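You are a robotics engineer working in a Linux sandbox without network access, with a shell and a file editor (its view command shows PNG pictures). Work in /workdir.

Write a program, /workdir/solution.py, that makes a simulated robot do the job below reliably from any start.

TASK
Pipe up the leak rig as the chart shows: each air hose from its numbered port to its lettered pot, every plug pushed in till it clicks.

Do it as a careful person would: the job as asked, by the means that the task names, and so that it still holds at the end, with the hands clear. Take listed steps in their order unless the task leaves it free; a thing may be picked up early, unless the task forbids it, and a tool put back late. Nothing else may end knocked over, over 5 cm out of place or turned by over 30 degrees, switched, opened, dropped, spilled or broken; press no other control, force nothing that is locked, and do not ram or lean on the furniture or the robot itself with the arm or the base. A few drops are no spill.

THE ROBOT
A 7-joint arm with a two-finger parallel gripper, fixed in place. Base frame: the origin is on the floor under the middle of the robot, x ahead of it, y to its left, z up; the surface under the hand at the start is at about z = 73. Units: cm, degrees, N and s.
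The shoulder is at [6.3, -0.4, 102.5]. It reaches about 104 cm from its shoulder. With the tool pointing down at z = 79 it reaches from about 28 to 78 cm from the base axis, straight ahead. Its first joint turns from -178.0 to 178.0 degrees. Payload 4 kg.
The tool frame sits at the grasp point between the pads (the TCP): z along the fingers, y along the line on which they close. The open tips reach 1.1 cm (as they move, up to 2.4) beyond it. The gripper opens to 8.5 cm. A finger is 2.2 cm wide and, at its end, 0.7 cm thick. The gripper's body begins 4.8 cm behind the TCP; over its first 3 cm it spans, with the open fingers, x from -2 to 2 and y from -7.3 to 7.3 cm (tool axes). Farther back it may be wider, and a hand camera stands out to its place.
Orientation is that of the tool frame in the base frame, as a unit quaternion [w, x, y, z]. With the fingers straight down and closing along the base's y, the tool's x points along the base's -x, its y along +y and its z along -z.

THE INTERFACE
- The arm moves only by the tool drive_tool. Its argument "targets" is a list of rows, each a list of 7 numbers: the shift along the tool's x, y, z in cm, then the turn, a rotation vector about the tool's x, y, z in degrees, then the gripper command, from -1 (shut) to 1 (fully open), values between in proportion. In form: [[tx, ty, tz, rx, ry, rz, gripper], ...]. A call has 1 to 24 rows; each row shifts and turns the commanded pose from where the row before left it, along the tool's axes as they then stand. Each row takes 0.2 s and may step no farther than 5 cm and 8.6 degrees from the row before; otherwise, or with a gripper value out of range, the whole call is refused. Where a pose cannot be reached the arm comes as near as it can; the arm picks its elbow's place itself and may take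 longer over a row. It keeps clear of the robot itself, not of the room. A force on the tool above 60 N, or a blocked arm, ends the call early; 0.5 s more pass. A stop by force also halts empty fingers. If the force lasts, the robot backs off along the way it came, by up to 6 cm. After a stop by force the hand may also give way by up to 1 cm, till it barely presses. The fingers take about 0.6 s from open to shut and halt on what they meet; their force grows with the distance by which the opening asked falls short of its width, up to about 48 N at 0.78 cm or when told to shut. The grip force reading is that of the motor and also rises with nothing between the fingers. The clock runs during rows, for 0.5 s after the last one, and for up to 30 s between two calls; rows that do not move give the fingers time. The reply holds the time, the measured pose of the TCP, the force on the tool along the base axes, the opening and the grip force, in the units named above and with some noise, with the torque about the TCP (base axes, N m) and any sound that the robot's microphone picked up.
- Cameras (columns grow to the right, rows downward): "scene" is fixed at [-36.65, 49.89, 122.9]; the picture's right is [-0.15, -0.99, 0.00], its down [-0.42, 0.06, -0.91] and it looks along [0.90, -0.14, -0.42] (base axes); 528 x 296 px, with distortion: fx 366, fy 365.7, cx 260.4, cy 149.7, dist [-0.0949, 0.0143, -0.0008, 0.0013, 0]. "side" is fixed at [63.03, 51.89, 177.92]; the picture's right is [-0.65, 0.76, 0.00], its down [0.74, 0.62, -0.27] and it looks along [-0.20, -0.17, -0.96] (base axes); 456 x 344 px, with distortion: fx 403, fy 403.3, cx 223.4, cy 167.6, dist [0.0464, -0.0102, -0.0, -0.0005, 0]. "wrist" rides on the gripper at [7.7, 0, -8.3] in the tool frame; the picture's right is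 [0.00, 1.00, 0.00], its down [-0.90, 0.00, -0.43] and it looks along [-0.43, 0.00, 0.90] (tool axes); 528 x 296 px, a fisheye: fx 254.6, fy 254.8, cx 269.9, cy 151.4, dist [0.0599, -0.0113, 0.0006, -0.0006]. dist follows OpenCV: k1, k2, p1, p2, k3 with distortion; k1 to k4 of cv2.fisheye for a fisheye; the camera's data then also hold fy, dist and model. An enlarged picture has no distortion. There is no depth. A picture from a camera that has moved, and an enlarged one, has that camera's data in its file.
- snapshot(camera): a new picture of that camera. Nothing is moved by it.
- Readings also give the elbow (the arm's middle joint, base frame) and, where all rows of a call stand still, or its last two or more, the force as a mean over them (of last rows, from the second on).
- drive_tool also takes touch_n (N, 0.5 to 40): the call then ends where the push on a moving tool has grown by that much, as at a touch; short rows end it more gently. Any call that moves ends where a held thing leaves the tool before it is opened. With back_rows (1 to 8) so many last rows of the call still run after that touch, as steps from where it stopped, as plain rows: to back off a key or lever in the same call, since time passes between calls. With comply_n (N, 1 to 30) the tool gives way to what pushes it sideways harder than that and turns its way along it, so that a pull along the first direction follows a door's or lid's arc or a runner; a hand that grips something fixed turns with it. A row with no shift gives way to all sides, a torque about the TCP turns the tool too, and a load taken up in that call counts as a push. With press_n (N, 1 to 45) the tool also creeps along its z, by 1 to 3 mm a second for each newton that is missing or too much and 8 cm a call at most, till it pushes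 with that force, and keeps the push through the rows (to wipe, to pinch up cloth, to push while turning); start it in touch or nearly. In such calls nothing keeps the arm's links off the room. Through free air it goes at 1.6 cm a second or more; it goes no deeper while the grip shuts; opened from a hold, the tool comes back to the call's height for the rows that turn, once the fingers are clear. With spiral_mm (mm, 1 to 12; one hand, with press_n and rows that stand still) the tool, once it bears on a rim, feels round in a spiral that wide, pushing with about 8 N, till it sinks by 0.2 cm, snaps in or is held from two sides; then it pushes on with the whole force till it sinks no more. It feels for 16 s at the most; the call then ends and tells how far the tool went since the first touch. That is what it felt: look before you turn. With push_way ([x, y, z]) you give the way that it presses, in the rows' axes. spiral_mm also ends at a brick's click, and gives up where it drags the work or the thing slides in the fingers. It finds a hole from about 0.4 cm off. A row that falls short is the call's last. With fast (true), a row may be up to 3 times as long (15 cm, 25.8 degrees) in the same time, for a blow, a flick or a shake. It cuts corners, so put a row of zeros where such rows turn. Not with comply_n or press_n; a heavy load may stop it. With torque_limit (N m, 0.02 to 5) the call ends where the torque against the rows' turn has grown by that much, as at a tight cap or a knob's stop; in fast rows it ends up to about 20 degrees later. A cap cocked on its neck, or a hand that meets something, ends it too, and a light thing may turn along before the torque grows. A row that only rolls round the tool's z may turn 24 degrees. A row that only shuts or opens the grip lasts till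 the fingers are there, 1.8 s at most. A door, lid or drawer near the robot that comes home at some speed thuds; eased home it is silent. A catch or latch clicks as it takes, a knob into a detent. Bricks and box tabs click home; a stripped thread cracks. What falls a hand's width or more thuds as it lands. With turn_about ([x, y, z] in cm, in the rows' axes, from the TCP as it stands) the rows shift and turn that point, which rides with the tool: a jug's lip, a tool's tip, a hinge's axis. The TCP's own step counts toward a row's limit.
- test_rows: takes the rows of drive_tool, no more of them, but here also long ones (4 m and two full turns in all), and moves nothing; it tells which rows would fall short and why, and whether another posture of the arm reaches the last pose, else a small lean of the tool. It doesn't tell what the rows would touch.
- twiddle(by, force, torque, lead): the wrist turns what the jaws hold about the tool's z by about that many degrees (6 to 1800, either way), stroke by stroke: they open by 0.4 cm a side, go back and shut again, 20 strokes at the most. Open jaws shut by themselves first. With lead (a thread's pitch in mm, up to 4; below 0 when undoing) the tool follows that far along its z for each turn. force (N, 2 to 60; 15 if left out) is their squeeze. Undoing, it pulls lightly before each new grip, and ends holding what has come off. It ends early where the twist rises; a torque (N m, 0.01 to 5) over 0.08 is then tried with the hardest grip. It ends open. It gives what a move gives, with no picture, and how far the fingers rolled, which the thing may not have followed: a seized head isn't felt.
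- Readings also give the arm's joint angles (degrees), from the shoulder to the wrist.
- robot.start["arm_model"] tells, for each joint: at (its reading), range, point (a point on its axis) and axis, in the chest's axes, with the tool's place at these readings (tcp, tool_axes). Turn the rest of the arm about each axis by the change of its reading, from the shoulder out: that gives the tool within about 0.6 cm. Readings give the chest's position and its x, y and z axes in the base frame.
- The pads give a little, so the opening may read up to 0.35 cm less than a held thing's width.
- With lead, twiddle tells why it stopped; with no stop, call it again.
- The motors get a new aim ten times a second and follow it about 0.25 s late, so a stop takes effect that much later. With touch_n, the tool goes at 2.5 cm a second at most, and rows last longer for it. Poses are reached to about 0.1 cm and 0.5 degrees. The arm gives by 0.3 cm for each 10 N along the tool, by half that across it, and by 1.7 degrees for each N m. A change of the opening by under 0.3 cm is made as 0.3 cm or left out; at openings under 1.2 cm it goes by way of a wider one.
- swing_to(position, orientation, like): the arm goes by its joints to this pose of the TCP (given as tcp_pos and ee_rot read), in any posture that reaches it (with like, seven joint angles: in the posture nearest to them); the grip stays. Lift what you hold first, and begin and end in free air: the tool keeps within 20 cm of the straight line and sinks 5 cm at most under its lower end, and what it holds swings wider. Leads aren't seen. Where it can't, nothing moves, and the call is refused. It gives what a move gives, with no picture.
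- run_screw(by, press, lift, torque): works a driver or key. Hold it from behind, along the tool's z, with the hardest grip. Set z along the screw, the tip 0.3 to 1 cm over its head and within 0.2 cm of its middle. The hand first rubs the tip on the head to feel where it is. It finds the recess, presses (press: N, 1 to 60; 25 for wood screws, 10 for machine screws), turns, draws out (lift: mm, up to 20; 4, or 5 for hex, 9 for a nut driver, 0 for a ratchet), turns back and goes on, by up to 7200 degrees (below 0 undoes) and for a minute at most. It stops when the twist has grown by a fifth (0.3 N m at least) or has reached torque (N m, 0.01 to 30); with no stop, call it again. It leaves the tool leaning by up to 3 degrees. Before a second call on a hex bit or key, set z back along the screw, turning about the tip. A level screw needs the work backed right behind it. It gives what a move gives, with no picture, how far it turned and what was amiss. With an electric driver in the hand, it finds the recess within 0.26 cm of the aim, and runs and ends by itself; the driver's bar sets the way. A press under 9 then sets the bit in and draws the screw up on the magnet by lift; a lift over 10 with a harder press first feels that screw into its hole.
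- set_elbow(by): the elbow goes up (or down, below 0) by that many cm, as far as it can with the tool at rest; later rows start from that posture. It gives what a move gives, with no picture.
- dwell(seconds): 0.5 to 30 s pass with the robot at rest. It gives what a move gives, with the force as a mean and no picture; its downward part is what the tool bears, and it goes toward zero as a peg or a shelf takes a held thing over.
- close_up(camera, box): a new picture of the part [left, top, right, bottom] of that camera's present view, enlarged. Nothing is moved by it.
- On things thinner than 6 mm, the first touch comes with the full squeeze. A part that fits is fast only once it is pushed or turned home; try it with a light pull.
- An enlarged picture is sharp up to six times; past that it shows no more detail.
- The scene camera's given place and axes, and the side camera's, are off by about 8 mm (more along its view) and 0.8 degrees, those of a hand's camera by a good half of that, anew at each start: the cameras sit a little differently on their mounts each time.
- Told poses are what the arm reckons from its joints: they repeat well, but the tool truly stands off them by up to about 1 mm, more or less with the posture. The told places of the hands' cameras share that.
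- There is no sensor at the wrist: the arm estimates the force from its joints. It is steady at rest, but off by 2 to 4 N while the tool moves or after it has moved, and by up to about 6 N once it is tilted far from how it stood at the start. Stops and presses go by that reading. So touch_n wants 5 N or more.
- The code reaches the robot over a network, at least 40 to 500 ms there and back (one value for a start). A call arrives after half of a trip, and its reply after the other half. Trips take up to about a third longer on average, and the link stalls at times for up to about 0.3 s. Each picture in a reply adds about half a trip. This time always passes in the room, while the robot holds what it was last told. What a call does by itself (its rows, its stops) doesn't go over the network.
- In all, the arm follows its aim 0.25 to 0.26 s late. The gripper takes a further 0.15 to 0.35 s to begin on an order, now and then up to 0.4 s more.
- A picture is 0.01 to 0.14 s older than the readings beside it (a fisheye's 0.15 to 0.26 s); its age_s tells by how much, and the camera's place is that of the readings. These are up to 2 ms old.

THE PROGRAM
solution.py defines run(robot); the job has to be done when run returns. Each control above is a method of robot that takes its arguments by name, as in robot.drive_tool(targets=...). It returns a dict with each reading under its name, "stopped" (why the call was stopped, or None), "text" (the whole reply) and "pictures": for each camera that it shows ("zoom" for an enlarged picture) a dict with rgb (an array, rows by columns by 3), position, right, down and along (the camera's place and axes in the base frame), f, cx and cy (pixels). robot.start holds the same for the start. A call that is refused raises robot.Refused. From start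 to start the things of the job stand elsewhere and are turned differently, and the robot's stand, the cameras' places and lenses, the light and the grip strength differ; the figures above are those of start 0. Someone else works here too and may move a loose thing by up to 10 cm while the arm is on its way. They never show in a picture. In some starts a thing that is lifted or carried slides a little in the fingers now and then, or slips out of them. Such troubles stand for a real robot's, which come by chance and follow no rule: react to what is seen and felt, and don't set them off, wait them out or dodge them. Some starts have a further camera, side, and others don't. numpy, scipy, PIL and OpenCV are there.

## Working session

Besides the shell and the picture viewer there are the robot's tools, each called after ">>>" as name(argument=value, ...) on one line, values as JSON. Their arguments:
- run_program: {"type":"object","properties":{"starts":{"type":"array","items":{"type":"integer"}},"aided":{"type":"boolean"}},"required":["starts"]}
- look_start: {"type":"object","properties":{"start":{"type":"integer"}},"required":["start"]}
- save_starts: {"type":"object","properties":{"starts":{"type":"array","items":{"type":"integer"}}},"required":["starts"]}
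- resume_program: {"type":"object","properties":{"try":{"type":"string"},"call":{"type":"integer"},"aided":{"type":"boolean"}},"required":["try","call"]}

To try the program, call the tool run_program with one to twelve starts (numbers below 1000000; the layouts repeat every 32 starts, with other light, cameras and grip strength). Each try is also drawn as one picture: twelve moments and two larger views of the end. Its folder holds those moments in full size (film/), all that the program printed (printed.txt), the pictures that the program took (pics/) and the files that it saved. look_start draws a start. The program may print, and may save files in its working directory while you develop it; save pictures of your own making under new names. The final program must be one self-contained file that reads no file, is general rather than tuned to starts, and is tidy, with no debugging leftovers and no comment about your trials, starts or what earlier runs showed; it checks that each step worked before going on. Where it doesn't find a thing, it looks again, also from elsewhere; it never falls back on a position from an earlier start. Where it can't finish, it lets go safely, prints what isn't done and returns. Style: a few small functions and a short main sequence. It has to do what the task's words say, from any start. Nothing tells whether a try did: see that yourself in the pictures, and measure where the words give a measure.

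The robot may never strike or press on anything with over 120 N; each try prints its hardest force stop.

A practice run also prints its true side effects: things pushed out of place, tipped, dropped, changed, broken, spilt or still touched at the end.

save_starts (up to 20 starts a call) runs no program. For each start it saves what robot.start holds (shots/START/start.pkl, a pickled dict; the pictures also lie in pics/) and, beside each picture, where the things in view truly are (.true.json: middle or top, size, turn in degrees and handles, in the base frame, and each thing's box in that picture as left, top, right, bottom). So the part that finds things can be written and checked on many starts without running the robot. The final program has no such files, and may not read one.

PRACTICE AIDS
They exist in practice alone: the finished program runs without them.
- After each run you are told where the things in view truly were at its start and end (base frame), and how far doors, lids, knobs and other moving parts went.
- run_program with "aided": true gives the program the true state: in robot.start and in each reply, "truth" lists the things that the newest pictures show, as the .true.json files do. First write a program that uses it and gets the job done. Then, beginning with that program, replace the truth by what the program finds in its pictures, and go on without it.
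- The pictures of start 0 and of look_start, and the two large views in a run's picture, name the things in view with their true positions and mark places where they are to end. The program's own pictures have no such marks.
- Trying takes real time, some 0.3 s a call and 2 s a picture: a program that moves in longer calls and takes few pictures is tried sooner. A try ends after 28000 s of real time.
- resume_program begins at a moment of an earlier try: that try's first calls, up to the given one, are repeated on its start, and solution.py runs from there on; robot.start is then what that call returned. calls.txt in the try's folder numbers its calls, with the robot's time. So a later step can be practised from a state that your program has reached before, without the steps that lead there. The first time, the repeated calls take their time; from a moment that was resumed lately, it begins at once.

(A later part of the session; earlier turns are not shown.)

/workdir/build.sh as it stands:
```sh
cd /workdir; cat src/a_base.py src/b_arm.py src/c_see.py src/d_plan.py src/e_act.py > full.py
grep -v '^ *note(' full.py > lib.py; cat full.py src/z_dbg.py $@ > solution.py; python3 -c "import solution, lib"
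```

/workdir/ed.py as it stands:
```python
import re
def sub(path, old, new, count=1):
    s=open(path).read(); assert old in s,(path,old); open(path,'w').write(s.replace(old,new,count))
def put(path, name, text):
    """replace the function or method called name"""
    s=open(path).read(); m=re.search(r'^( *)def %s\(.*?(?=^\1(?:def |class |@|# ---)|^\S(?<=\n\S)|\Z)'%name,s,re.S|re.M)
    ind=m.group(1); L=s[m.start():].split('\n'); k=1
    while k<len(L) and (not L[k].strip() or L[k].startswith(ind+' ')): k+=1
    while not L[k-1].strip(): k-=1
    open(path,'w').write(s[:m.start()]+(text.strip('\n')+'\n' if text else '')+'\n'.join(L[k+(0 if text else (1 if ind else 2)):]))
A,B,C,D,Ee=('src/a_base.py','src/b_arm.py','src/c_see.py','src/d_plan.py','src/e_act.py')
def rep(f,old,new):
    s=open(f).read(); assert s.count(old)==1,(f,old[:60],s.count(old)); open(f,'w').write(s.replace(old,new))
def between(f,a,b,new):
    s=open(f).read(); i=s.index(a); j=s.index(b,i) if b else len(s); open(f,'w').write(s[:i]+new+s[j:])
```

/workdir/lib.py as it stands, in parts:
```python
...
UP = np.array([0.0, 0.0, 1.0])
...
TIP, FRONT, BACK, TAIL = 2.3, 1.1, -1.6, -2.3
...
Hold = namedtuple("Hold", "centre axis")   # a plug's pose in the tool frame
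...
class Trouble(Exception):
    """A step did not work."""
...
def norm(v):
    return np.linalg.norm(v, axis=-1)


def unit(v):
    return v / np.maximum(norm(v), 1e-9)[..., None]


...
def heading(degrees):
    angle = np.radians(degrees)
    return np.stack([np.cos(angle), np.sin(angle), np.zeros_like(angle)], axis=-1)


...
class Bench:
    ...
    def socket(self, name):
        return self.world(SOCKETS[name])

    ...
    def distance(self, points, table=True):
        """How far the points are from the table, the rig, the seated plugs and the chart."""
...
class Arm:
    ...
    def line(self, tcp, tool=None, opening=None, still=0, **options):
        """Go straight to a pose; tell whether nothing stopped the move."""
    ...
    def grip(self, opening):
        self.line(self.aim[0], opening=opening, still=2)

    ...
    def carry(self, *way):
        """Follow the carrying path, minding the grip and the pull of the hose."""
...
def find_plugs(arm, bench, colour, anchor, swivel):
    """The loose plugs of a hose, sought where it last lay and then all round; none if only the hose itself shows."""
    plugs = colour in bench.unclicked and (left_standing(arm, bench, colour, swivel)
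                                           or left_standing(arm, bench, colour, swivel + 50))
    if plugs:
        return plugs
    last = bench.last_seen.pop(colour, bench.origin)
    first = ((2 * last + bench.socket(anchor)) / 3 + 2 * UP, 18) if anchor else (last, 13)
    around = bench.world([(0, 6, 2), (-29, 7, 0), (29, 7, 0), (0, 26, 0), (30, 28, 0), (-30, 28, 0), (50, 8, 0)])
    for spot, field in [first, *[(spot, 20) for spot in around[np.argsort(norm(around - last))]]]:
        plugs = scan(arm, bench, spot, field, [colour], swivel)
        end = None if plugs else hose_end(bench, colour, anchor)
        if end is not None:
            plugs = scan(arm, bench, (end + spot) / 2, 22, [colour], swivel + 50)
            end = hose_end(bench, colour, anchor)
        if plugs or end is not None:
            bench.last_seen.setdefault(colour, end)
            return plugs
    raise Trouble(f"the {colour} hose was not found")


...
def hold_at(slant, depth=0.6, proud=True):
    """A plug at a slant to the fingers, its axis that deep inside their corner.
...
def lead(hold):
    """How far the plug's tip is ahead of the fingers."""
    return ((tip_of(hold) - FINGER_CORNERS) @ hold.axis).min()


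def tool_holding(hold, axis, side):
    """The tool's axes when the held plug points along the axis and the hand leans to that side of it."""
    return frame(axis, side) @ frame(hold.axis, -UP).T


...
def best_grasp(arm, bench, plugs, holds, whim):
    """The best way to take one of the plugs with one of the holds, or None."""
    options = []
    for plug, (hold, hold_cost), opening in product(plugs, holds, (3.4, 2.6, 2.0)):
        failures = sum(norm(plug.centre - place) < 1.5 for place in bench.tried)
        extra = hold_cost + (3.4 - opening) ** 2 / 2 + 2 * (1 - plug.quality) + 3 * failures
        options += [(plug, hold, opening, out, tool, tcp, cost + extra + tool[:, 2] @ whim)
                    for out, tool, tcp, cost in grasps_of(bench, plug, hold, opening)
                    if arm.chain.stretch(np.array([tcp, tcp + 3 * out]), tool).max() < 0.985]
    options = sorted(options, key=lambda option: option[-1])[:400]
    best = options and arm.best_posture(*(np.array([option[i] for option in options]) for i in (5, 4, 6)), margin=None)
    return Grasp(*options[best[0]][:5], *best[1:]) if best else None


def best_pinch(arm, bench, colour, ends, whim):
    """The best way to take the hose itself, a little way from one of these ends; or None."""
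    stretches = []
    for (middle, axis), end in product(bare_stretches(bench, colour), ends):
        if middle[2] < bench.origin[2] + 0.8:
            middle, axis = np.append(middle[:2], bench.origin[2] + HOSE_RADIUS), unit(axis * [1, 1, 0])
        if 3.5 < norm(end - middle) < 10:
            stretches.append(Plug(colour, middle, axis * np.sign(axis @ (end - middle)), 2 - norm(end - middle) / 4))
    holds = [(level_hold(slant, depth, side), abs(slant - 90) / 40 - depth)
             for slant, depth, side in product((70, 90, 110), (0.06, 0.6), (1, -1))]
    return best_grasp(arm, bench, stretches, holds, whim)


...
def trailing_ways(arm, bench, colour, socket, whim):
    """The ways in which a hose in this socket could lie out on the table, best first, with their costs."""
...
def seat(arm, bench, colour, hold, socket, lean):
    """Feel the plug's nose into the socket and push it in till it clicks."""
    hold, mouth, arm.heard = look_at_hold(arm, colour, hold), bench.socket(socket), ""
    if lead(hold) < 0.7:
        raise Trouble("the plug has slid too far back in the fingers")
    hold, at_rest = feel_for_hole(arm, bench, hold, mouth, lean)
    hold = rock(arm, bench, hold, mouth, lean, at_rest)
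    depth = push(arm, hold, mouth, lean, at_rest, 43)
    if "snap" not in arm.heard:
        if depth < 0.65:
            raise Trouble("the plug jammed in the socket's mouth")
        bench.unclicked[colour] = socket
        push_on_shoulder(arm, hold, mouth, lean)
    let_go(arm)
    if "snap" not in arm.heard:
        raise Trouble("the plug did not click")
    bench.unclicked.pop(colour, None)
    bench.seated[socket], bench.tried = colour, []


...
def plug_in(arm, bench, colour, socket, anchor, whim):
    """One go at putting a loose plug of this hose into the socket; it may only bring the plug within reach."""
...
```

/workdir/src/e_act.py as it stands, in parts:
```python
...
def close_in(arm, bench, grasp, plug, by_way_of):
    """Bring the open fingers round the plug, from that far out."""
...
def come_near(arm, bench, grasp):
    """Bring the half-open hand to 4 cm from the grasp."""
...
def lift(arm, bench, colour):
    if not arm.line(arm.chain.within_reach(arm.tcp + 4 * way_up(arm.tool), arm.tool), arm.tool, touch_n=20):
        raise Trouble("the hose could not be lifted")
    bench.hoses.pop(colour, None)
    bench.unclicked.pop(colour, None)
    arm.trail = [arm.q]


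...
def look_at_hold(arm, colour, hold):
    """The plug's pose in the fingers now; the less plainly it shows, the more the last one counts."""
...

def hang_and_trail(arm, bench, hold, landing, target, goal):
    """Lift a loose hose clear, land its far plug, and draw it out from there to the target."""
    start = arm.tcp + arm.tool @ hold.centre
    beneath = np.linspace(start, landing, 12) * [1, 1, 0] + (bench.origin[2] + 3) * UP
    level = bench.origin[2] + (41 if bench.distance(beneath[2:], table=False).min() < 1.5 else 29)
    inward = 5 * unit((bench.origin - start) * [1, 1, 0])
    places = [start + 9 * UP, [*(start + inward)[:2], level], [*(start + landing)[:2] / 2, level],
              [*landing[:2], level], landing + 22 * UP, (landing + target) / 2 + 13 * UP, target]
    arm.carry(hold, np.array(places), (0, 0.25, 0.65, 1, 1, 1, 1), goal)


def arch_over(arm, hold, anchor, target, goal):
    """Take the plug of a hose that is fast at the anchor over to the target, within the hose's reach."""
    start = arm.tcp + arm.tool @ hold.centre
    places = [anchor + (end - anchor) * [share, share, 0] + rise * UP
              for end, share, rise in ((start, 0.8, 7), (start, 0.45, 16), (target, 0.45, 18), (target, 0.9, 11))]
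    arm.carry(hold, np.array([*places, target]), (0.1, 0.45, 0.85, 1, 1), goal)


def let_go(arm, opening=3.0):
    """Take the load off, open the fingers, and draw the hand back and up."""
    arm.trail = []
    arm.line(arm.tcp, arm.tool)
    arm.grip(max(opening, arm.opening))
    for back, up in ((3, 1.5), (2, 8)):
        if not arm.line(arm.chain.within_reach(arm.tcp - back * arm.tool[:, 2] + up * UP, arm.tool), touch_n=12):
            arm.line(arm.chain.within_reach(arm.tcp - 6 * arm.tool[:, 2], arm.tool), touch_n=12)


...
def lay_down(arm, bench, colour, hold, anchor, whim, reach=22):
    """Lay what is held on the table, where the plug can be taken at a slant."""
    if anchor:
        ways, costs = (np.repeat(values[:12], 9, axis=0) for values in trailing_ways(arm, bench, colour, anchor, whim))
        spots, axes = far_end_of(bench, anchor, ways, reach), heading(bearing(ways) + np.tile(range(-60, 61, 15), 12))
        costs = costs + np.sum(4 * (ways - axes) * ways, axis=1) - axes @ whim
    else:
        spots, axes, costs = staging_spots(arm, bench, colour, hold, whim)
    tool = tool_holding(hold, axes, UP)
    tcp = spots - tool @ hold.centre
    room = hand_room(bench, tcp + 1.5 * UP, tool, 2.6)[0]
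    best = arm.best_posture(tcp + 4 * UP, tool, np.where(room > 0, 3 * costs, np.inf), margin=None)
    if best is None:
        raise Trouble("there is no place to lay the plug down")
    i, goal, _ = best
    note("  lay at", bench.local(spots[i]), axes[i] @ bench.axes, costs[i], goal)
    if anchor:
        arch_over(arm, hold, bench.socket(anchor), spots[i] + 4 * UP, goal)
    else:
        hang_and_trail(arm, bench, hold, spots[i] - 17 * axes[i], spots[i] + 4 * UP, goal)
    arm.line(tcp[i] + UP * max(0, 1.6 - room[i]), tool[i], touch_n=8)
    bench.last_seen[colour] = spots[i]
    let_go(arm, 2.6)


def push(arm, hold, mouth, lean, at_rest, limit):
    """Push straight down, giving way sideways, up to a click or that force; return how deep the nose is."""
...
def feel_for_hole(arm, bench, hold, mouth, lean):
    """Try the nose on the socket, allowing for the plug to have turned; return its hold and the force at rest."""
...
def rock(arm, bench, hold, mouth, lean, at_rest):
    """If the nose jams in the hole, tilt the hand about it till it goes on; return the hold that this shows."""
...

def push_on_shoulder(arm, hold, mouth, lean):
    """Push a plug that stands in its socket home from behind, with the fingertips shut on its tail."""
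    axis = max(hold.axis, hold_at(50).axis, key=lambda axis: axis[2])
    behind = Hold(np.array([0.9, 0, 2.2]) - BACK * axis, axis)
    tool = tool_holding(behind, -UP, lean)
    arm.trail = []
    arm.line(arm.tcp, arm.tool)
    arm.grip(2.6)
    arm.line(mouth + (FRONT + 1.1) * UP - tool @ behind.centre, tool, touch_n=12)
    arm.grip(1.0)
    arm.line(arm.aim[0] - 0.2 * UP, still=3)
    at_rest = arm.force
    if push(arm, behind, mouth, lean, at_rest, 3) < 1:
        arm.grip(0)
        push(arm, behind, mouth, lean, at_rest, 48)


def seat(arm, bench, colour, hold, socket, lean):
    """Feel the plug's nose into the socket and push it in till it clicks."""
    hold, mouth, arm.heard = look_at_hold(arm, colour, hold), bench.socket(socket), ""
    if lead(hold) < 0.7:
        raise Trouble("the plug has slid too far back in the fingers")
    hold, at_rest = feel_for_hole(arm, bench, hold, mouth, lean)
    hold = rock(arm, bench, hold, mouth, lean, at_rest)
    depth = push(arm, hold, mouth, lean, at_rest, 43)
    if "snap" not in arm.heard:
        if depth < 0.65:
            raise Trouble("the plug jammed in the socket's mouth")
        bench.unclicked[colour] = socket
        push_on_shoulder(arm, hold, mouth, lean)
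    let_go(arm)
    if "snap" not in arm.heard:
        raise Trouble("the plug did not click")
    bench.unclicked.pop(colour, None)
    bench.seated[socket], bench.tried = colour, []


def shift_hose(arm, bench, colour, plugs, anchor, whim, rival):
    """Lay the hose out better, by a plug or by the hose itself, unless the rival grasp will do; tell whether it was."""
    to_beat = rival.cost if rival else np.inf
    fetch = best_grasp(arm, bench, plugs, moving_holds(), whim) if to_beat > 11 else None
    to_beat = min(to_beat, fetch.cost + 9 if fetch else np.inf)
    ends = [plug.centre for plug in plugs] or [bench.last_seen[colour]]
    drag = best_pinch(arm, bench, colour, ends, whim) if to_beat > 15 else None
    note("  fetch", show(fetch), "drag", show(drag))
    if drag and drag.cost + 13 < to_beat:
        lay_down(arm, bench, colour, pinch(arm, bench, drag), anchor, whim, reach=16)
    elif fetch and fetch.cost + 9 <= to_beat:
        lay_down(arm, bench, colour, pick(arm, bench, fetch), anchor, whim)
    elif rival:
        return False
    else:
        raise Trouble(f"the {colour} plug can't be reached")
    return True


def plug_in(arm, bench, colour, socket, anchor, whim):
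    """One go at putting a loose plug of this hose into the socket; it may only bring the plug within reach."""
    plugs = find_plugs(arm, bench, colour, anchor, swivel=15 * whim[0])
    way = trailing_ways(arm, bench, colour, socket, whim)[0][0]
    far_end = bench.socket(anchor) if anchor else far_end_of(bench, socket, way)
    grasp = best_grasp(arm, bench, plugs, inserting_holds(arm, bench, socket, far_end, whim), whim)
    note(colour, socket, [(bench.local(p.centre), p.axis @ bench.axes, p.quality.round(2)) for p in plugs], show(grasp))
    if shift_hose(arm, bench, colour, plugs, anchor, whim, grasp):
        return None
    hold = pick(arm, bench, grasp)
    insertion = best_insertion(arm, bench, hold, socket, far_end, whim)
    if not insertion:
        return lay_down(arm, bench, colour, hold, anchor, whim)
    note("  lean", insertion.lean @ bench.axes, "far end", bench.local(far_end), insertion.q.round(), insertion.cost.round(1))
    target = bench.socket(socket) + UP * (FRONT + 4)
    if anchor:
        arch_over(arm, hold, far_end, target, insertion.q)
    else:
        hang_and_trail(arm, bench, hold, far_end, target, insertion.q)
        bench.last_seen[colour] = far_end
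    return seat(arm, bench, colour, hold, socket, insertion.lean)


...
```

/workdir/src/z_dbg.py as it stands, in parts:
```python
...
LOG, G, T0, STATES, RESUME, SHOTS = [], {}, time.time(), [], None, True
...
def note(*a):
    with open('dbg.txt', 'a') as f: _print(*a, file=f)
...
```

```bash
cd /workdir && python3 - <<'E'
from ed import *
between(Ee,"def hang_and_trail(","def let_go(",'''def hang_and_trail(arm, bench, hold, landing, target, goal):
    """Lift a loose hose clear, lower it till its far plug lies at the landing, and draw it out to the target."""
    start = arm.tcp + arm.tool @ hold.centre
    beneath = np.linspace(start, landing, 12) * [1, 1, 0] + (bench.origin[2] + 3) * UP
    level = bench.origin[2] + (41 if bench.distance(beneath[2:], table=False).min() < 1.5 else 29)
    inward = 5 * unit((bench.origin - start) * [1, 1, 0])
    places = [start + 9 * UP, [*(start + inward)[:2], level], [*(start + landing)[:2] / 2, level],
              [*landing[:2], level], landing + 19 * UP, 0.9 * landing + 0.1 * target + 10 * UP,
              0.4 * landing + 0.6 * target + 6 * UP, target]
    arm.carry(hold, np.array(places), (0, 0.25, 0.65, 1, 1, 1, 1, 1), goal)


def arch_over(arm, hold, anchor, target, goal, slack=1.0):
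    """Take a hose that is fast at the anchor over to the target, lower the less slack there is."""
    start = arm.tcp + arm.tool @ hold.centre
    places = [anchor + (end - anchor) * [share, share, 0] + rise * slack * UP
              for end, share, rise in ((start, 0.8, 7), (start, 0.45, 16), (target, 0.45, 18), (target, 0.9, 11))]
    arm.carry(hold, np.array([*places, target]), (0.1, 0.45, 0.85, 1, 1), goal)


''')
rep(Ee,"arch_over(arm, hold, bench.socket(anchor), spots[i] + 4 * UP, goal)","arch_over(arm, hold, bench.socket(anchor), spots[i] + 4 * UP, goal, slack=reach / 22)")
rep(D,"if 3.5 < norm(end - middle) < 10:","if 3.5 < norm(end - middle) < 8.5:")
rep(D,"failures = sum(norm(plug.centre - place) < 1.5 for place in bench.tried)","failures = sum(norm(plug.centre - place) < 2 for place in bench.tried)")
rep(C,"if anchor else (last, 13)","if anchor else (last, 13 + 3 * min(len(bench.tried), 3))")
between(Ee,"def push_on_shoulder(","def shift_hose(",'''def push_on_shoulder(arm, hold, mouth, lean):
    """Push a plug that stands in its socket home from behind, with the fingertips shut on its tail."""
    axis = max(hold.axis, hold_at(50).axis, key=lambda axis: axis[2])
    behind = Hold(np.array([0.9, 0, 2.2]) - BACK * axis, axis)
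    tool = tool_holding(behind, -UP, lean)
    arm.trail = []
    arm.line(arm.tcp, arm.tool)
    arm.grip(2.6)
    arm.line(mouth + (FRONT + 1.1) * UP - tool @ behind.centre, tool, touch_n=12)
    arm.grip(1.0)
    arm.line(arm.aim[0] - 0.2 * UP, still=3)
    at_rest = arm.force
    if push(arm, behind, mouth, lean, at_rest, 3) < 1:
        arm.grip(0)
        push(arm, behind, mouth, lean, at_rest, 46)


def click_home(arm, bench, colour, hold, socket, lean):
    """Finish off a plug that stands in its socket between the fingers, and let go of it."""
    if "snap" not in arm.heard:
        push_on_shoulder(arm, hold, bench.socket(socket), lean)
    let_go(arm)
    if "snap" not in arm.heard:
        raise Trouble("the plug did not click")
    del bench.unclicked[colour]
    bench.seated[socket], bench.tried = colour, []


def seat(arm, bench, colour, hold, socket, lean):
    """Feel the held plug's nose into the socket and push it in till it clicks."""
    hold, mouth = look_at_hold(arm, colour, hold), bench.socket(socket)
    if lead(hold) < 0.7:
        raise Trouble("the plug has slid too far back in the fingers")
    hold, at_rest = feel_for_hole(arm, bench, hold, mouth, lean)
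    bench.unclicked[colour] = socket
    hold = rock(arm, bench, hold, mouth, lean, at_rest)
    if push(arm, hold, mouth, lean, at_rest, 43) < 0.55 and "snap" not in arm.heard:
        raise Trouble("the plug jammed in the socket's mouth")
    click_home(arm, bench, colour, hold, socket, lean)


def press_again(arm, bench, grasp, socket):
    """Come from the side of this grasp to a plug that was left short of its click, and push it home."""
    come_near(arm, bench, grasp)
    close_in(arm, bench, grasp, grasp.plug, 2.5)
    click_home(arm, bench, grasp.plug.colour, grasp.hold, socket, -grasp.tool[:, 2])


''')
rep(Ee,"""    if shift_hose(arm, bench, colour, plugs, anchor, whim, grasp):
""","""    arm.heard = ""
    if grasp and bench.unclicked.get(colour) == socket and norm(whim) < 3:
        return press_again(arm, bench, grasp, socket)
    if shift_hose(arm, bench, colour, plugs, anchor, whim, grasp):
""")
rep(C,"""    if plugs:
        return plugs
    last = bench""","""    if plugs:
        return plugs
    bench.unclicked.pop(colour, None)
    last = bench""")
rep(Ee,"arm.tool), arm.tool, touch_n=20):","arm.tool), arm.tool, touch_n=30):")
E
grep -n "whim" src/e_act.py | head -30
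```

```text
144:def lay_down(arm, bench, colour, hold, anchor, whim, reach=22):
147:        ways, costs = (np.repeat(values[:12], 9, axis=0) for values in trailing_ways(arm, bench, colour, anchor, whim))
149:        costs = costs + np.sum(4 * (ways - axes) * ways, axis=1) - axes @ whim
151:        spots, axes, costs = staging_spots(arm, bench, colour, hold, whim)
265:def shift_hose(arm, bench, colour, plugs, anchor, whim, rival):
268:    fetch = best_grasp(arm, bench, plugs, moving_holds(), whim) if to_beat > 11 else None
271:    drag = best_pinch(arm, bench, colour, ends, whim) if to_beat > 15 else None
274:        lay_down(arm, bench, colour, pinch(arm, bench, drag), anchor, whim, reach=16)
276:        lay_down(arm, bench, colour, pick(arm, bench, fetch), anchor, whim)
284:def plug_in(arm, bench, colour, socket, anchor, whim):
286:    plugs = find_plugs(arm, bench, colour, anchor, swivel=15 * whim[0])
287:    way = trailing_ways(arm, bench, colour, socket, whim)[0][0]
289:    grasp = best_grasp(arm, bench, plugs, inserting_holds(arm, bench, socket, far_end, whim), whim)
292:    if grasp and bench.unclicked.get(colour) == socket and norm(whim) < 3:
294:    if shift_hose(arm, bench, colour, plugs, anchor, whim, grasp):
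297:    insertion = best_insertion(arm, bench, hold, socket, far_end, whim)
299:        return lay_down(arm, bench, colour, hold, anchor, whim)
311:    """Plug in both ends of a hose; the more goes fail, the more a changing whim sways the choices."""
316:            whim = heading(137.0 * go) * np.clip(go - 1, 0, 3)
318:                plug_in(arm, bench, colour, socket, other if other in bench.seated else None, whim)
```

```bash
cd /workdir && python3 - <<'E'
from ed import *
between(Ee,"def plug_in(","    way = trailing_ways(",'''def plug_in(arm, bench, colour, socket, anchor, go):
    """One go at putting a loose plug of this hose into the socket; it may only bring the plug within reach.

    The more goes have failed, the more a changing whim sways the choices."""
    whim = heading(137.0 * go) * np.clip(go - 1, 0, 3)
    plugs = find_plugs(arm, bench, colour, anchor, swivel=(0, 40, -40)[go % 3])
    if not plugs and go < 2:
        raise Trouble("no loose plug shows")
''')
rep(Ee,"""    arm.heard = ""
    if grasp and bench.unclicked.get(colour) == socket and norm(whim) < 3:
""","""    if grasp and bench.unclicked.get(colour) == socket and go % 4 < 3:
""")
rep(Ee,"    hold, mouth = look_at_hold(arm, colour, hold), bench.socket(socket)\n","    hold, mouth, arm.heard = look_at_hold(arm, colour, hold), bench.socket(socket), \"\"\n")
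rep(Ee,"""push it home.\"\"\"
    come_near(arm, bench, grasp)
""","""push it home.\"\"\"
    arm.heard = ""
    come_near(arm, bench, grasp)
""")
rep(Ee,"""    \"\"\"Plug in both ends of a hose; the more goes fail, the more a changing whim sways the choices.\"\"\"
""","""    \"\"\"Plug in both ends of a hose, with that many goes at each, and look the rig over.\"\"\"
""")
rep(Ee,"""            whim = heading(137.0 * go) * np.clip(go - 1, 0, 3)
            try:
                plug_in(arm, bench, colour, socket, other if other in bench.seated else None, whim)
""","""            try:
                plug_in(arm, bench, colour, socket, other if other in bench.seated else None, go)
""")
E
cat > src/t_force.py <<'E'

_push, DONE = push, set()
def push(arm, hold, mouth, lean, at_rest, limit):
    n = len(arm.bench.seated)
    if n in (7, 9) and n not in DONE:
        if limit == 43: limit = 15
        if limit == 46: DONE.add(n); limit = 5; note('FORCED no click')
    return _push(arm, hold, mouth, lean, at_rest, limit)
_hat = hang_and_trail
def hang_and_trail(arm, bench, hold, landing, target, goal):
    swing, rows, far = arm.swing, [], []
    def spy(q, splits=2):
        swing(q, splits)
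        held = arm.tcp + arm.tool @ hold.centre
        if len(bench.seated) not in (4, 6, 8) or norm((held - landing)[:2]) > 3 and not rows: return
        r = arm.robot.close_up(camera='scene', box=[0., 0., 527., 295.]); LOG.append(dict(tag=f"F@{arm.robot.n}", pic=r['pictures']['zoom'], truth=r.get('truth')))
        T = r['truth']; k = min((i for i, t in enumerate(T) if t['name'] == 'hose plug'), key=lambda i: norm(T[i]['centre'] - held))
        o = [T[j] for j in (k - 1, k + 1) if 0 <= j < len(T) and T[j]['name'] == 'hose plug']
        rows.append(f"({norm((held - target)[:2]):.0f},{held[2] - 73:.0f})" + (f"->({norm((o[0]['centre'] - target)[:2]):.0f},{o[0]['centre'][2] - 73:.0f},t{o[0]['tilt']})" if o else ''))
    arm.swing = spy
    try: return _hat(arm, bench, hold, landing, target, goal)
    finally: del arm.swing; note('  TRACK', *rows)
E
sh build.sh src/t_force.py && echo ok
```

```text
ok
```

>>> run_program(starts=[1,3,5,9,10,14], aided=true)

```text
start 1: the program ran to its end; ended at 1946 s after 1043 calls; force stops 0; side effects: none; picture: runs/030_start1/film.png
truly, at the start (base frame, cm): air hose middle [16.0, 46.5, 73.3]; hose plug middle [21.7, 38.6, 73.7], turned 63.0 degrees; hose plug middle [24.6, 42.0, 73.7], turned 75.0 degrees; air hose middle [54.9, 0.8, 73.3]; hose plug middle [48.0, 7.6, 73.7], turned -159.0 degrees; hose plug middle [51.7, 10.0, 73.7], turned 66.0 degrees; air hose middle [19.7, 54.2, 73.3]; hose plug middle [25.8, 46.6, 73.7], turned 87.0 degrees; hose plug middle [28.5, 50.1, 73.7], turned 140.0 degrees; air hose middle [74.2, 15.3, 73.3]; hose plug middle [64.6, 16.8, 73.7], turned -164.0 degrees; hose plug middle [66.2, 20.8, 73.7], turned 80.0 degrees; air hose middle [27.2, 59.9,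 73.3]; hose plug middle [32.3, 51.7, 73.7], turned 80.0 degrees; hose plug middle [35.4, 54.8, 73.7], turned 133.0 degrees; hose chart middle [53.0, 55.9, 86.3], turned -49.0 degrees
truly, at the end (base frame, cm): air hose middle [35.4, 40.1, 84.1]; hose plug middle [30.4, 34.6, 78.2], turned -51.0 degrees; hose plug middle [43.8, 39.6, 80.1], turned 100.0 degrees; air hose middle [42.7, 28.9, 81.1]; hose plug middle [52.3, 31.1, 80.1], turned -80.0 degrees; hose plug middle [34.7, 30.4, 78.1], turned 160.0 degrees; air hose middle [36.0, 34.9, 83.7]; hose plug middle [39.6, 43.8, 80.2], turned 9.0 degrees; hose plug middle [38.9, 26.2, 78.2], turned -47.0 degrees; air hose middle [51.9, 21.1, 84.6]; hose plug middle [43.1, 21.9, 78.2], turned 114.0 degrees; hose plug middle [56.5, 26.9, 80.1], turned 66.0 degrees; air hose middle [47.9, 26.5, 85.2]; hose plug middle [47.4, 17.7, 78.1], turned 96.0 degrees; hose plug middle [48.1, 35.4, 80.1], turned -123.0 degrees; hose chart middle [53.0, 55.9, 86.3], turned -49.0 degrees
blue hose, socket 4: the plug did not click @ 972
all ten plugs are home @ 1040
seated D25C1BA3E4 goes 14 real 2225

start 3: the program ran to its end; ended at 1823 s after 1086 calls; force stops 0; side effects: none; picture: runs/030_start3/film.png
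truly, at the start (base frame, cm): air hose middle [21.9, 54.7, 73.3]; hose plug middle [23.9, 45.0, 73.7], turned 59.0 degrees; hose plug middle [26.3, 46.8, 73.7], turned 22.0 degrees; air hose middle [65.1, 5.3, 73.3]; hose plug middle [58.7, 12.6, 73.7], turned -164.0 degrees; hose plug middle [62.6, 14.7, 73.7], turned 61.0 degrees; air hose middle [31.7, 60.7, 73.8]; hose plug middle [34.2, 51.9, 73.7], turned 8.0 degrees; hose plug middle [37.5, 53.6, 73.9], turned 17.0 degrees; air hose middle [80.2, 17.2, 73.3]; hose plug middle [72.2, 22.7, 73.7], turned 170.0 degrees; hose plug middle [75.5, 25.7, 73.7], turned 55.0 degrees; air hose middle [31.8, 65.2, 73.3]; hose plug middle [37.0, 57.0, 73.7], turned 161.0 degrees; hose plug middle [40.1, 60.1, 73.7], turned 131.0 degrees
truly, at the end (base frame, cm): air hose middle [46.1, 40.0, 82.4]; hose plug middle [50.9, 46.6, 80.1], turned 67.0 degrees; hose plug middle [37.5, 41.7, 78.1], turned -164.0 degrees; air hose middle [50.0, 35.6, 81.7]; hose plug middle [59.3, 38.2, 80.2], turned -54.0 degrees; hose plug middle [41.7, 37.5, 78.1], turned -165.0 degrees; air hose middle [47.5, 43.5, 84.6]; hose plug middle [46.0, 33.3, 78.1], turned -153.0 degrees; hose plug middle [46.7, 50.9, 80.1], turned -117.0 degrees; air hose middle [57.6, 28.2, 83.7]; hose plug middle [63.6, 33.9, 80.1], turned -105.0 degrees; hose plug middle [50.2, 29.0, 78.1], turned 26.0 degrees; air hose middle [53.2, 33.8, 86.1]; hose plug middle [54.5, 24.8, 78.1], turned 169.0 degrees; hose plug middle [55.2, 42.4, 80.1], turned -71.0 degrees; hose chart middle [60.3, 61.5, 86.3], turned -46.0 degrees
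green hose, socket A: a swing was stopped: the held thing left the tool; the commanded pose is now the measured one @ 545
green hose, socket A: the fingers met something before they were round the plug @ 572
green hose, socket 3: the plug did not click @ 718
green hose, socket 3: the plug did not click @ 765
blue hose, socket 4: the plug did not click @ 1026
all ten plugs are home @ 1083
seated D25C1BA3E4 goes 16 real 2275

start 5: the program ran to its end; ended at 1949 s after 1203 calls; force stops 0; side effects: none; picture: runs/030_start5/film.png
truly, at the start (base frame, cm): air hose middle [15.6, 64.5, 73.3]; hose plug middle [17.1, 54.9, 73.7], turned 36.0 degrees; hose plug middle [21.2, 56.5, 73.7], turned 49.0 degrees; air hose middle [61.4, 17.7, 73.3]; hose plug middle [52.7, 22.1, 73.7], turned -142.0 degrees; hose plug middle [55.5, 25.5, 73.7], turned 83.0 degrees; air hose middle [23.4, 66.8, 73.3]; hose plug middle [27.1, 57.8, 73.7], turned 71.0 degrees; hose plug middle [30.7, 60.3, 73.7], turned 123.0 degrees; air hose middle [67.6, 24.5, 73.3]; hose plug middle [60.2, 30.9, 73.7], turned 164.0 degrees; hose plug middle [63.8, 33.5, 73.7], turned 48.0 degrees; air hose middle [28.2, 75.6, 73.3]; hose plug middle [33.2, 67.3, 73.7], turned 80.0 degrees; hose plug middle [36.3, 70.4, 73.7], turned 132.0 degrees
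truly, at the end (base frame, cm): air hose middle [39.0, 47.2, 82.5]; hose plug middle [43.8, 53.8, 80.1], turned 93.0 degrees; hose plug middle [30.4, 48.8, 78.1], turned -161.0 degrees; air hose middle [42.8, 42.8, 81.2]; hose plug middle [52.3, 45.2, 80.1], turned -41.0 degrees; hose plug middle [34.7, 44.6, 78.1], turned 149.0 degrees; air hose middle [39.6, 50.0, 82.9]; hose plug middle [39.6, 58.0, 80.1], turned -142.0 degrees; hose plug middle [38.9, 40.4, 78.1], turned -22.0 degrees; air hose middle [49.3, 39.6, 86.1]; hose plug middle [56.5, 41.0, 80.1], turned 21.0 degrees; hose plug middle [43.1, 36.1, 78.1], turned 37.0 degrees; air hose middle [46.2, 41.2, 80.9]; hose plug middle [47.4, 31.8, 78.1], turned -176.0 degrees; hose plug middle [48.1, 49.5, 80.1], turned -158.0 degrees; hose chart middle [59.0, 73.3, 86.3], turned -34.0 degrees
black hose, socket C: the fingers met something before they were round the plug @ 346
green hose, socket 3: the plug did not click @ 848
blue hose, socket 4: the fingers closed to 0.0 cm instead of 0.44 @ 1008
blue hose, socket 4: the plug did not click @ 1127
all ten plugs are home @ 1203
seated D25C1BA3E4 goes 17 real 2349

start 9: the program ran to its end; ended at 2790 s after 1363 calls; force stops 0; side effects: none; picture: runs/030_start9/film.png
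truly, at the start (base frame, cm): air hose middle [15.7, 57.3, 73.3]; hose plug middle [24.0, 52.3, 73.7], turned -111.0 degrees; hose plug middle [25.4, 56.4, 73.7], turned -111.0 degrees; air hose middle [66.9, 20.1, 73.3]; hose plug middle [57.1, 20.5, 73.7], turned -118.0 degrees; hose plug middle [58.3, 24.7, 73.7], turned 104.0 degrees; air hose middle [26.6, 75.8, 73.5]; hose plug middle [26.2, 66.2, 73.7], turned -171.0 degrees; hose plug middle [29.4, 66.6, 73.7], turned -172.0 degrees; air hose middle [71.5, 26.5, 73.3]; hose plug middle [62.6, 30.2, 73.7], turned -170.0 degrees; hose plug middle [65.1, 33.8, 73.7], turned 67.0 degrees; air hose middle [27.6, 78.9, 73.5]; hose plug middle [35.3, 73.1, 73.7], turned 62.0 degrees; hose plug middle [36.6, 76.1, 73.7], turned 61.0 degrees
truly, at the end (base frame, cm): air hose middle [40.4, 56.1, 80.2]; hose plug middle [33.9, 52.3, 78.1], turned -52.0 degrees; hose plug middle [47.4, 57.3, 80.1], turned -160.0 degrees; air hose middle [47.4, 47.0, 81.9]; hose plug middle [55.8, 48.8, 80.1], turned -26.0 degrees; hose plug middle [38.2, 48.1, 78.1], turned -75.0 degrees; air hose middle [44.9, 54.3, 84.0]; hose plug middle [42.4, 43.9, 78.1], turned -148.0 degrees; hose plug middle [43.1, 61.5, 80.1], turned -125.0 degrees; air hose middle [53.3, 42.4, 86.4]; hose plug middle [60.1, 44.6, 80.1], turned 21.0 degrees; hose plug middle [46.7, 39.6, 78.1], turned 23.0 degrees; air hose middle [49.4, 44.4, 81.6]; hose plug middle [50.9, 35.4, 78.1], turned -76.0 degrees; hose plug middle [51.6, 53.0, 80.1], turned -151.0 degrees; hose chart middle [58.3, 78.5, 86.3], turned -54.0 degrees
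red hose, socket B: the fingers closed to 0.27 cm instead of 1.5 @ 595
green hose, socket 3: the plug did not click @ 1011
blue hose, socket 4: the plug did not click @ 1280
all ten plugs are home @ 1363
seated D25C1BA3E4 goes 20 real 3456

start 10: the program ran to its end; ended at 2179 s after 1135 calls; force stops 0; side effects: none; picture: runs/030_start10/film.png
truly, at the start (base frame, cm): air hose middle [6.6, 57.8, 73.7]; hose plug middle [12.6, 50.4, 73.7], turned 52.0 degrees; hose plug middle [14.7, 52.8, 73.7], turned 47.0 degrees; air hose middle [51.2, 11.5, 73.3]; hose plug middle [45.0, 19.1, 73.7], turned -166.0 degrees; hose plug middle [49.0, 21.0, 73.7], turned 59.0 degrees; air hose middle [8.2, 63.8, 73.5]; hose plug middle [16.6, 59.8, 73.8], turned 63.0 degrees; hose plug middle [18.2, 63.4, 73.7], turned 79.0 degrees; air hose middle [66.3, 27.0, 73.3]; hose plug middle [57.8, 31.5, 73.7], turned 177.0 degrees; hose plug middle [60.6, 34.9, 73.7], turned 61.0 degrees; air hose middle [15.2, 71.2, 73.3]; hose plug middle [23.2, 65.8, 73.7], turned 105.0 degrees; hose plug middle [24.8, 69.9, 73.7], turned 158.0 degrees
truly, at the end (base frame, cm): air hose middle [32.1, 47.5, 84.2]; hose plug middle [23.3, 48.8, 78.2], turned -141.0 degrees; hose plug middle [36.7, 53.7, 80.1], turned -109.0 degrees; air hose middle [36.4, 43.5, 81.5]; hose plug middle [45.2, 45.3, 80.1], turned -10.0 degrees; hose plug middle [27.6, 44.5, 78.1], turned -127.0 degrees; air hose middle [29.9, 48.8, 83.6]; hose plug middle [31.8, 40.4, 78.1], turned 167.0 degrees; hose plug middle [32.5, 58.0, 80.1], turned -57.0 degrees; air hose middle [43.8, 38.9, 82.7]; hose plug middle [49.5, 41.0, 80.1], turned 60.0 degrees; hose plug middle [36.0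, 36.1, 78.1], turned -6.0 degrees; air hose middle [39.1, 40.9, 85.1]; hose plug middle [40.3, 31.9, 78.1], turned 170.0 degrees; hose plug middle [41.0, 49.5, 80.1], turned -76.0 degrees; hose chart middle [44.5, 76.0, 86.3], turned -51.0 degrees
green hose, socket 3: the fingers closed to 0.0 cm instead of 1.5 @ 708
green hose, socket 3: the plug did not click @ 778
blue hose, socket 4: the plug did not click @ 1060
all ten plugs are home @ 1126
seated D25C1BA3E4 goes 15 real 2455

start 14: the program ran to its end; ended at 3205 s after 1901 calls; force stops 1, the hardest at 60 N; side effects: none; picture: runs/030_start14/film.png
truly, at the start (base frame, cm): air hose middle [14.1, 67.8, 73.3]; hose plug middle [20.5, 60.4, 73.7], turned 68.0 degrees; hose plug middle [23.0, 64.0, 73.7], turned 82.0 degrees; air hose middle [67.0, 24.7, 73.5]; hose plug middle [57.8, 27.1, 73.7], turned 65.0 degrees; hose plug middle [58.5, 28.8, 73.7], turned 75.0 degrees; air hose middle [23.8, 67.7, 73.3]; hose plug middle [28.8, 59.2, 73.7], turned 62.0 degrees; hose plug middle [31.7, 62.4, 73.7], turned 146.0 degrees; air hose middle [72.4, 25.5, 73.4]; hose plug middle [67.7, 33.9, 73.7], turned -165.0 degrees; hose plug middle [72.2, 35.4, 73.7], turned -169.0 degrees; air hose middle [26.7, 77.1, 73.3]; hose plug middle [31.6, 68.8, 73.7], turned 79.0 degrees; hose plug middle [34.8, 71.9, 73.7], turned 132.0 degrees
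truly, at the end (base frame, cm): air hose middle [42.7, 50.7, 82.8]; hose plug middle [34.0, 52.3, 78.1], turned -169.0 degrees; hose plug middle [47.4, 57.2, 80.1], turned -103.0 degrees; air hose middle [46.4, 47.9, 83.7]; hose plug middle [55.8, 48.8, 80.2], turned -178.0 degrees; hose plug middle [38.2, 48.1, 78.1], turned 66.0 degrees; air hose middle [44.4, 52.2, 84.1]; hose plug middle [43.1, 61.5, 80.1], turned -167.0 degrees; hose plug middle [42.4, 43.8, 78.1], turned -172.0 degrees; air hose middle [52.4, 45.5, 81.2]; hose plug middle [60.1, 44.5, 80.1], turned 104.0 degrees; hose plug middle [46.7, 39.6, 78.2], turned -34.0 degrees; air hose middle [47.2, 43.9, 82.9]; hose plug middle [50.9, 35.4, 78.1], turned -55.0 degrees; hose plug middle [51.6, 53.0, 80.1], turned -65.0 degrees; hose chart middle [61.2, 78.5, 86.3], turned -61.0 degrees
yellow hose, socket D: the fingers met something before they were round the plug @ 89
yellow hose, socket D: the fingers met something before they were round the plug @ 113
yellow hose, socket 2: no loose plug shows @ 259
yellow hose, socket 2: no loose plug shows @ 285
yellow hose, socket 2: the hose caught on something @ 328
yellow hose, socket 2: the hose caught on something @ 436
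yellow hose, socket 2: the yellow plug can't be reached @ 464
yellow hose, socket 2: the yellow plug can't be reached @ 481
yellow hose, socket 2: the yellow plug can't be reached @ 498
black hose, socket C: the hose could not be lifted @ 652
green hose, socket A: the plug did not click @ 1117
blue hose, socket E: the plug did not click @ 1463
blue hose, socket 4: a swing was stopped: the held thing left the tool; the commanded pose is now the measured one @ 1595
yellow hose, socket 2: the plug did not click @ 1842
all ten plugs are home @ 1901
seated D5C1BA3E42 goes 32 real 3872
```

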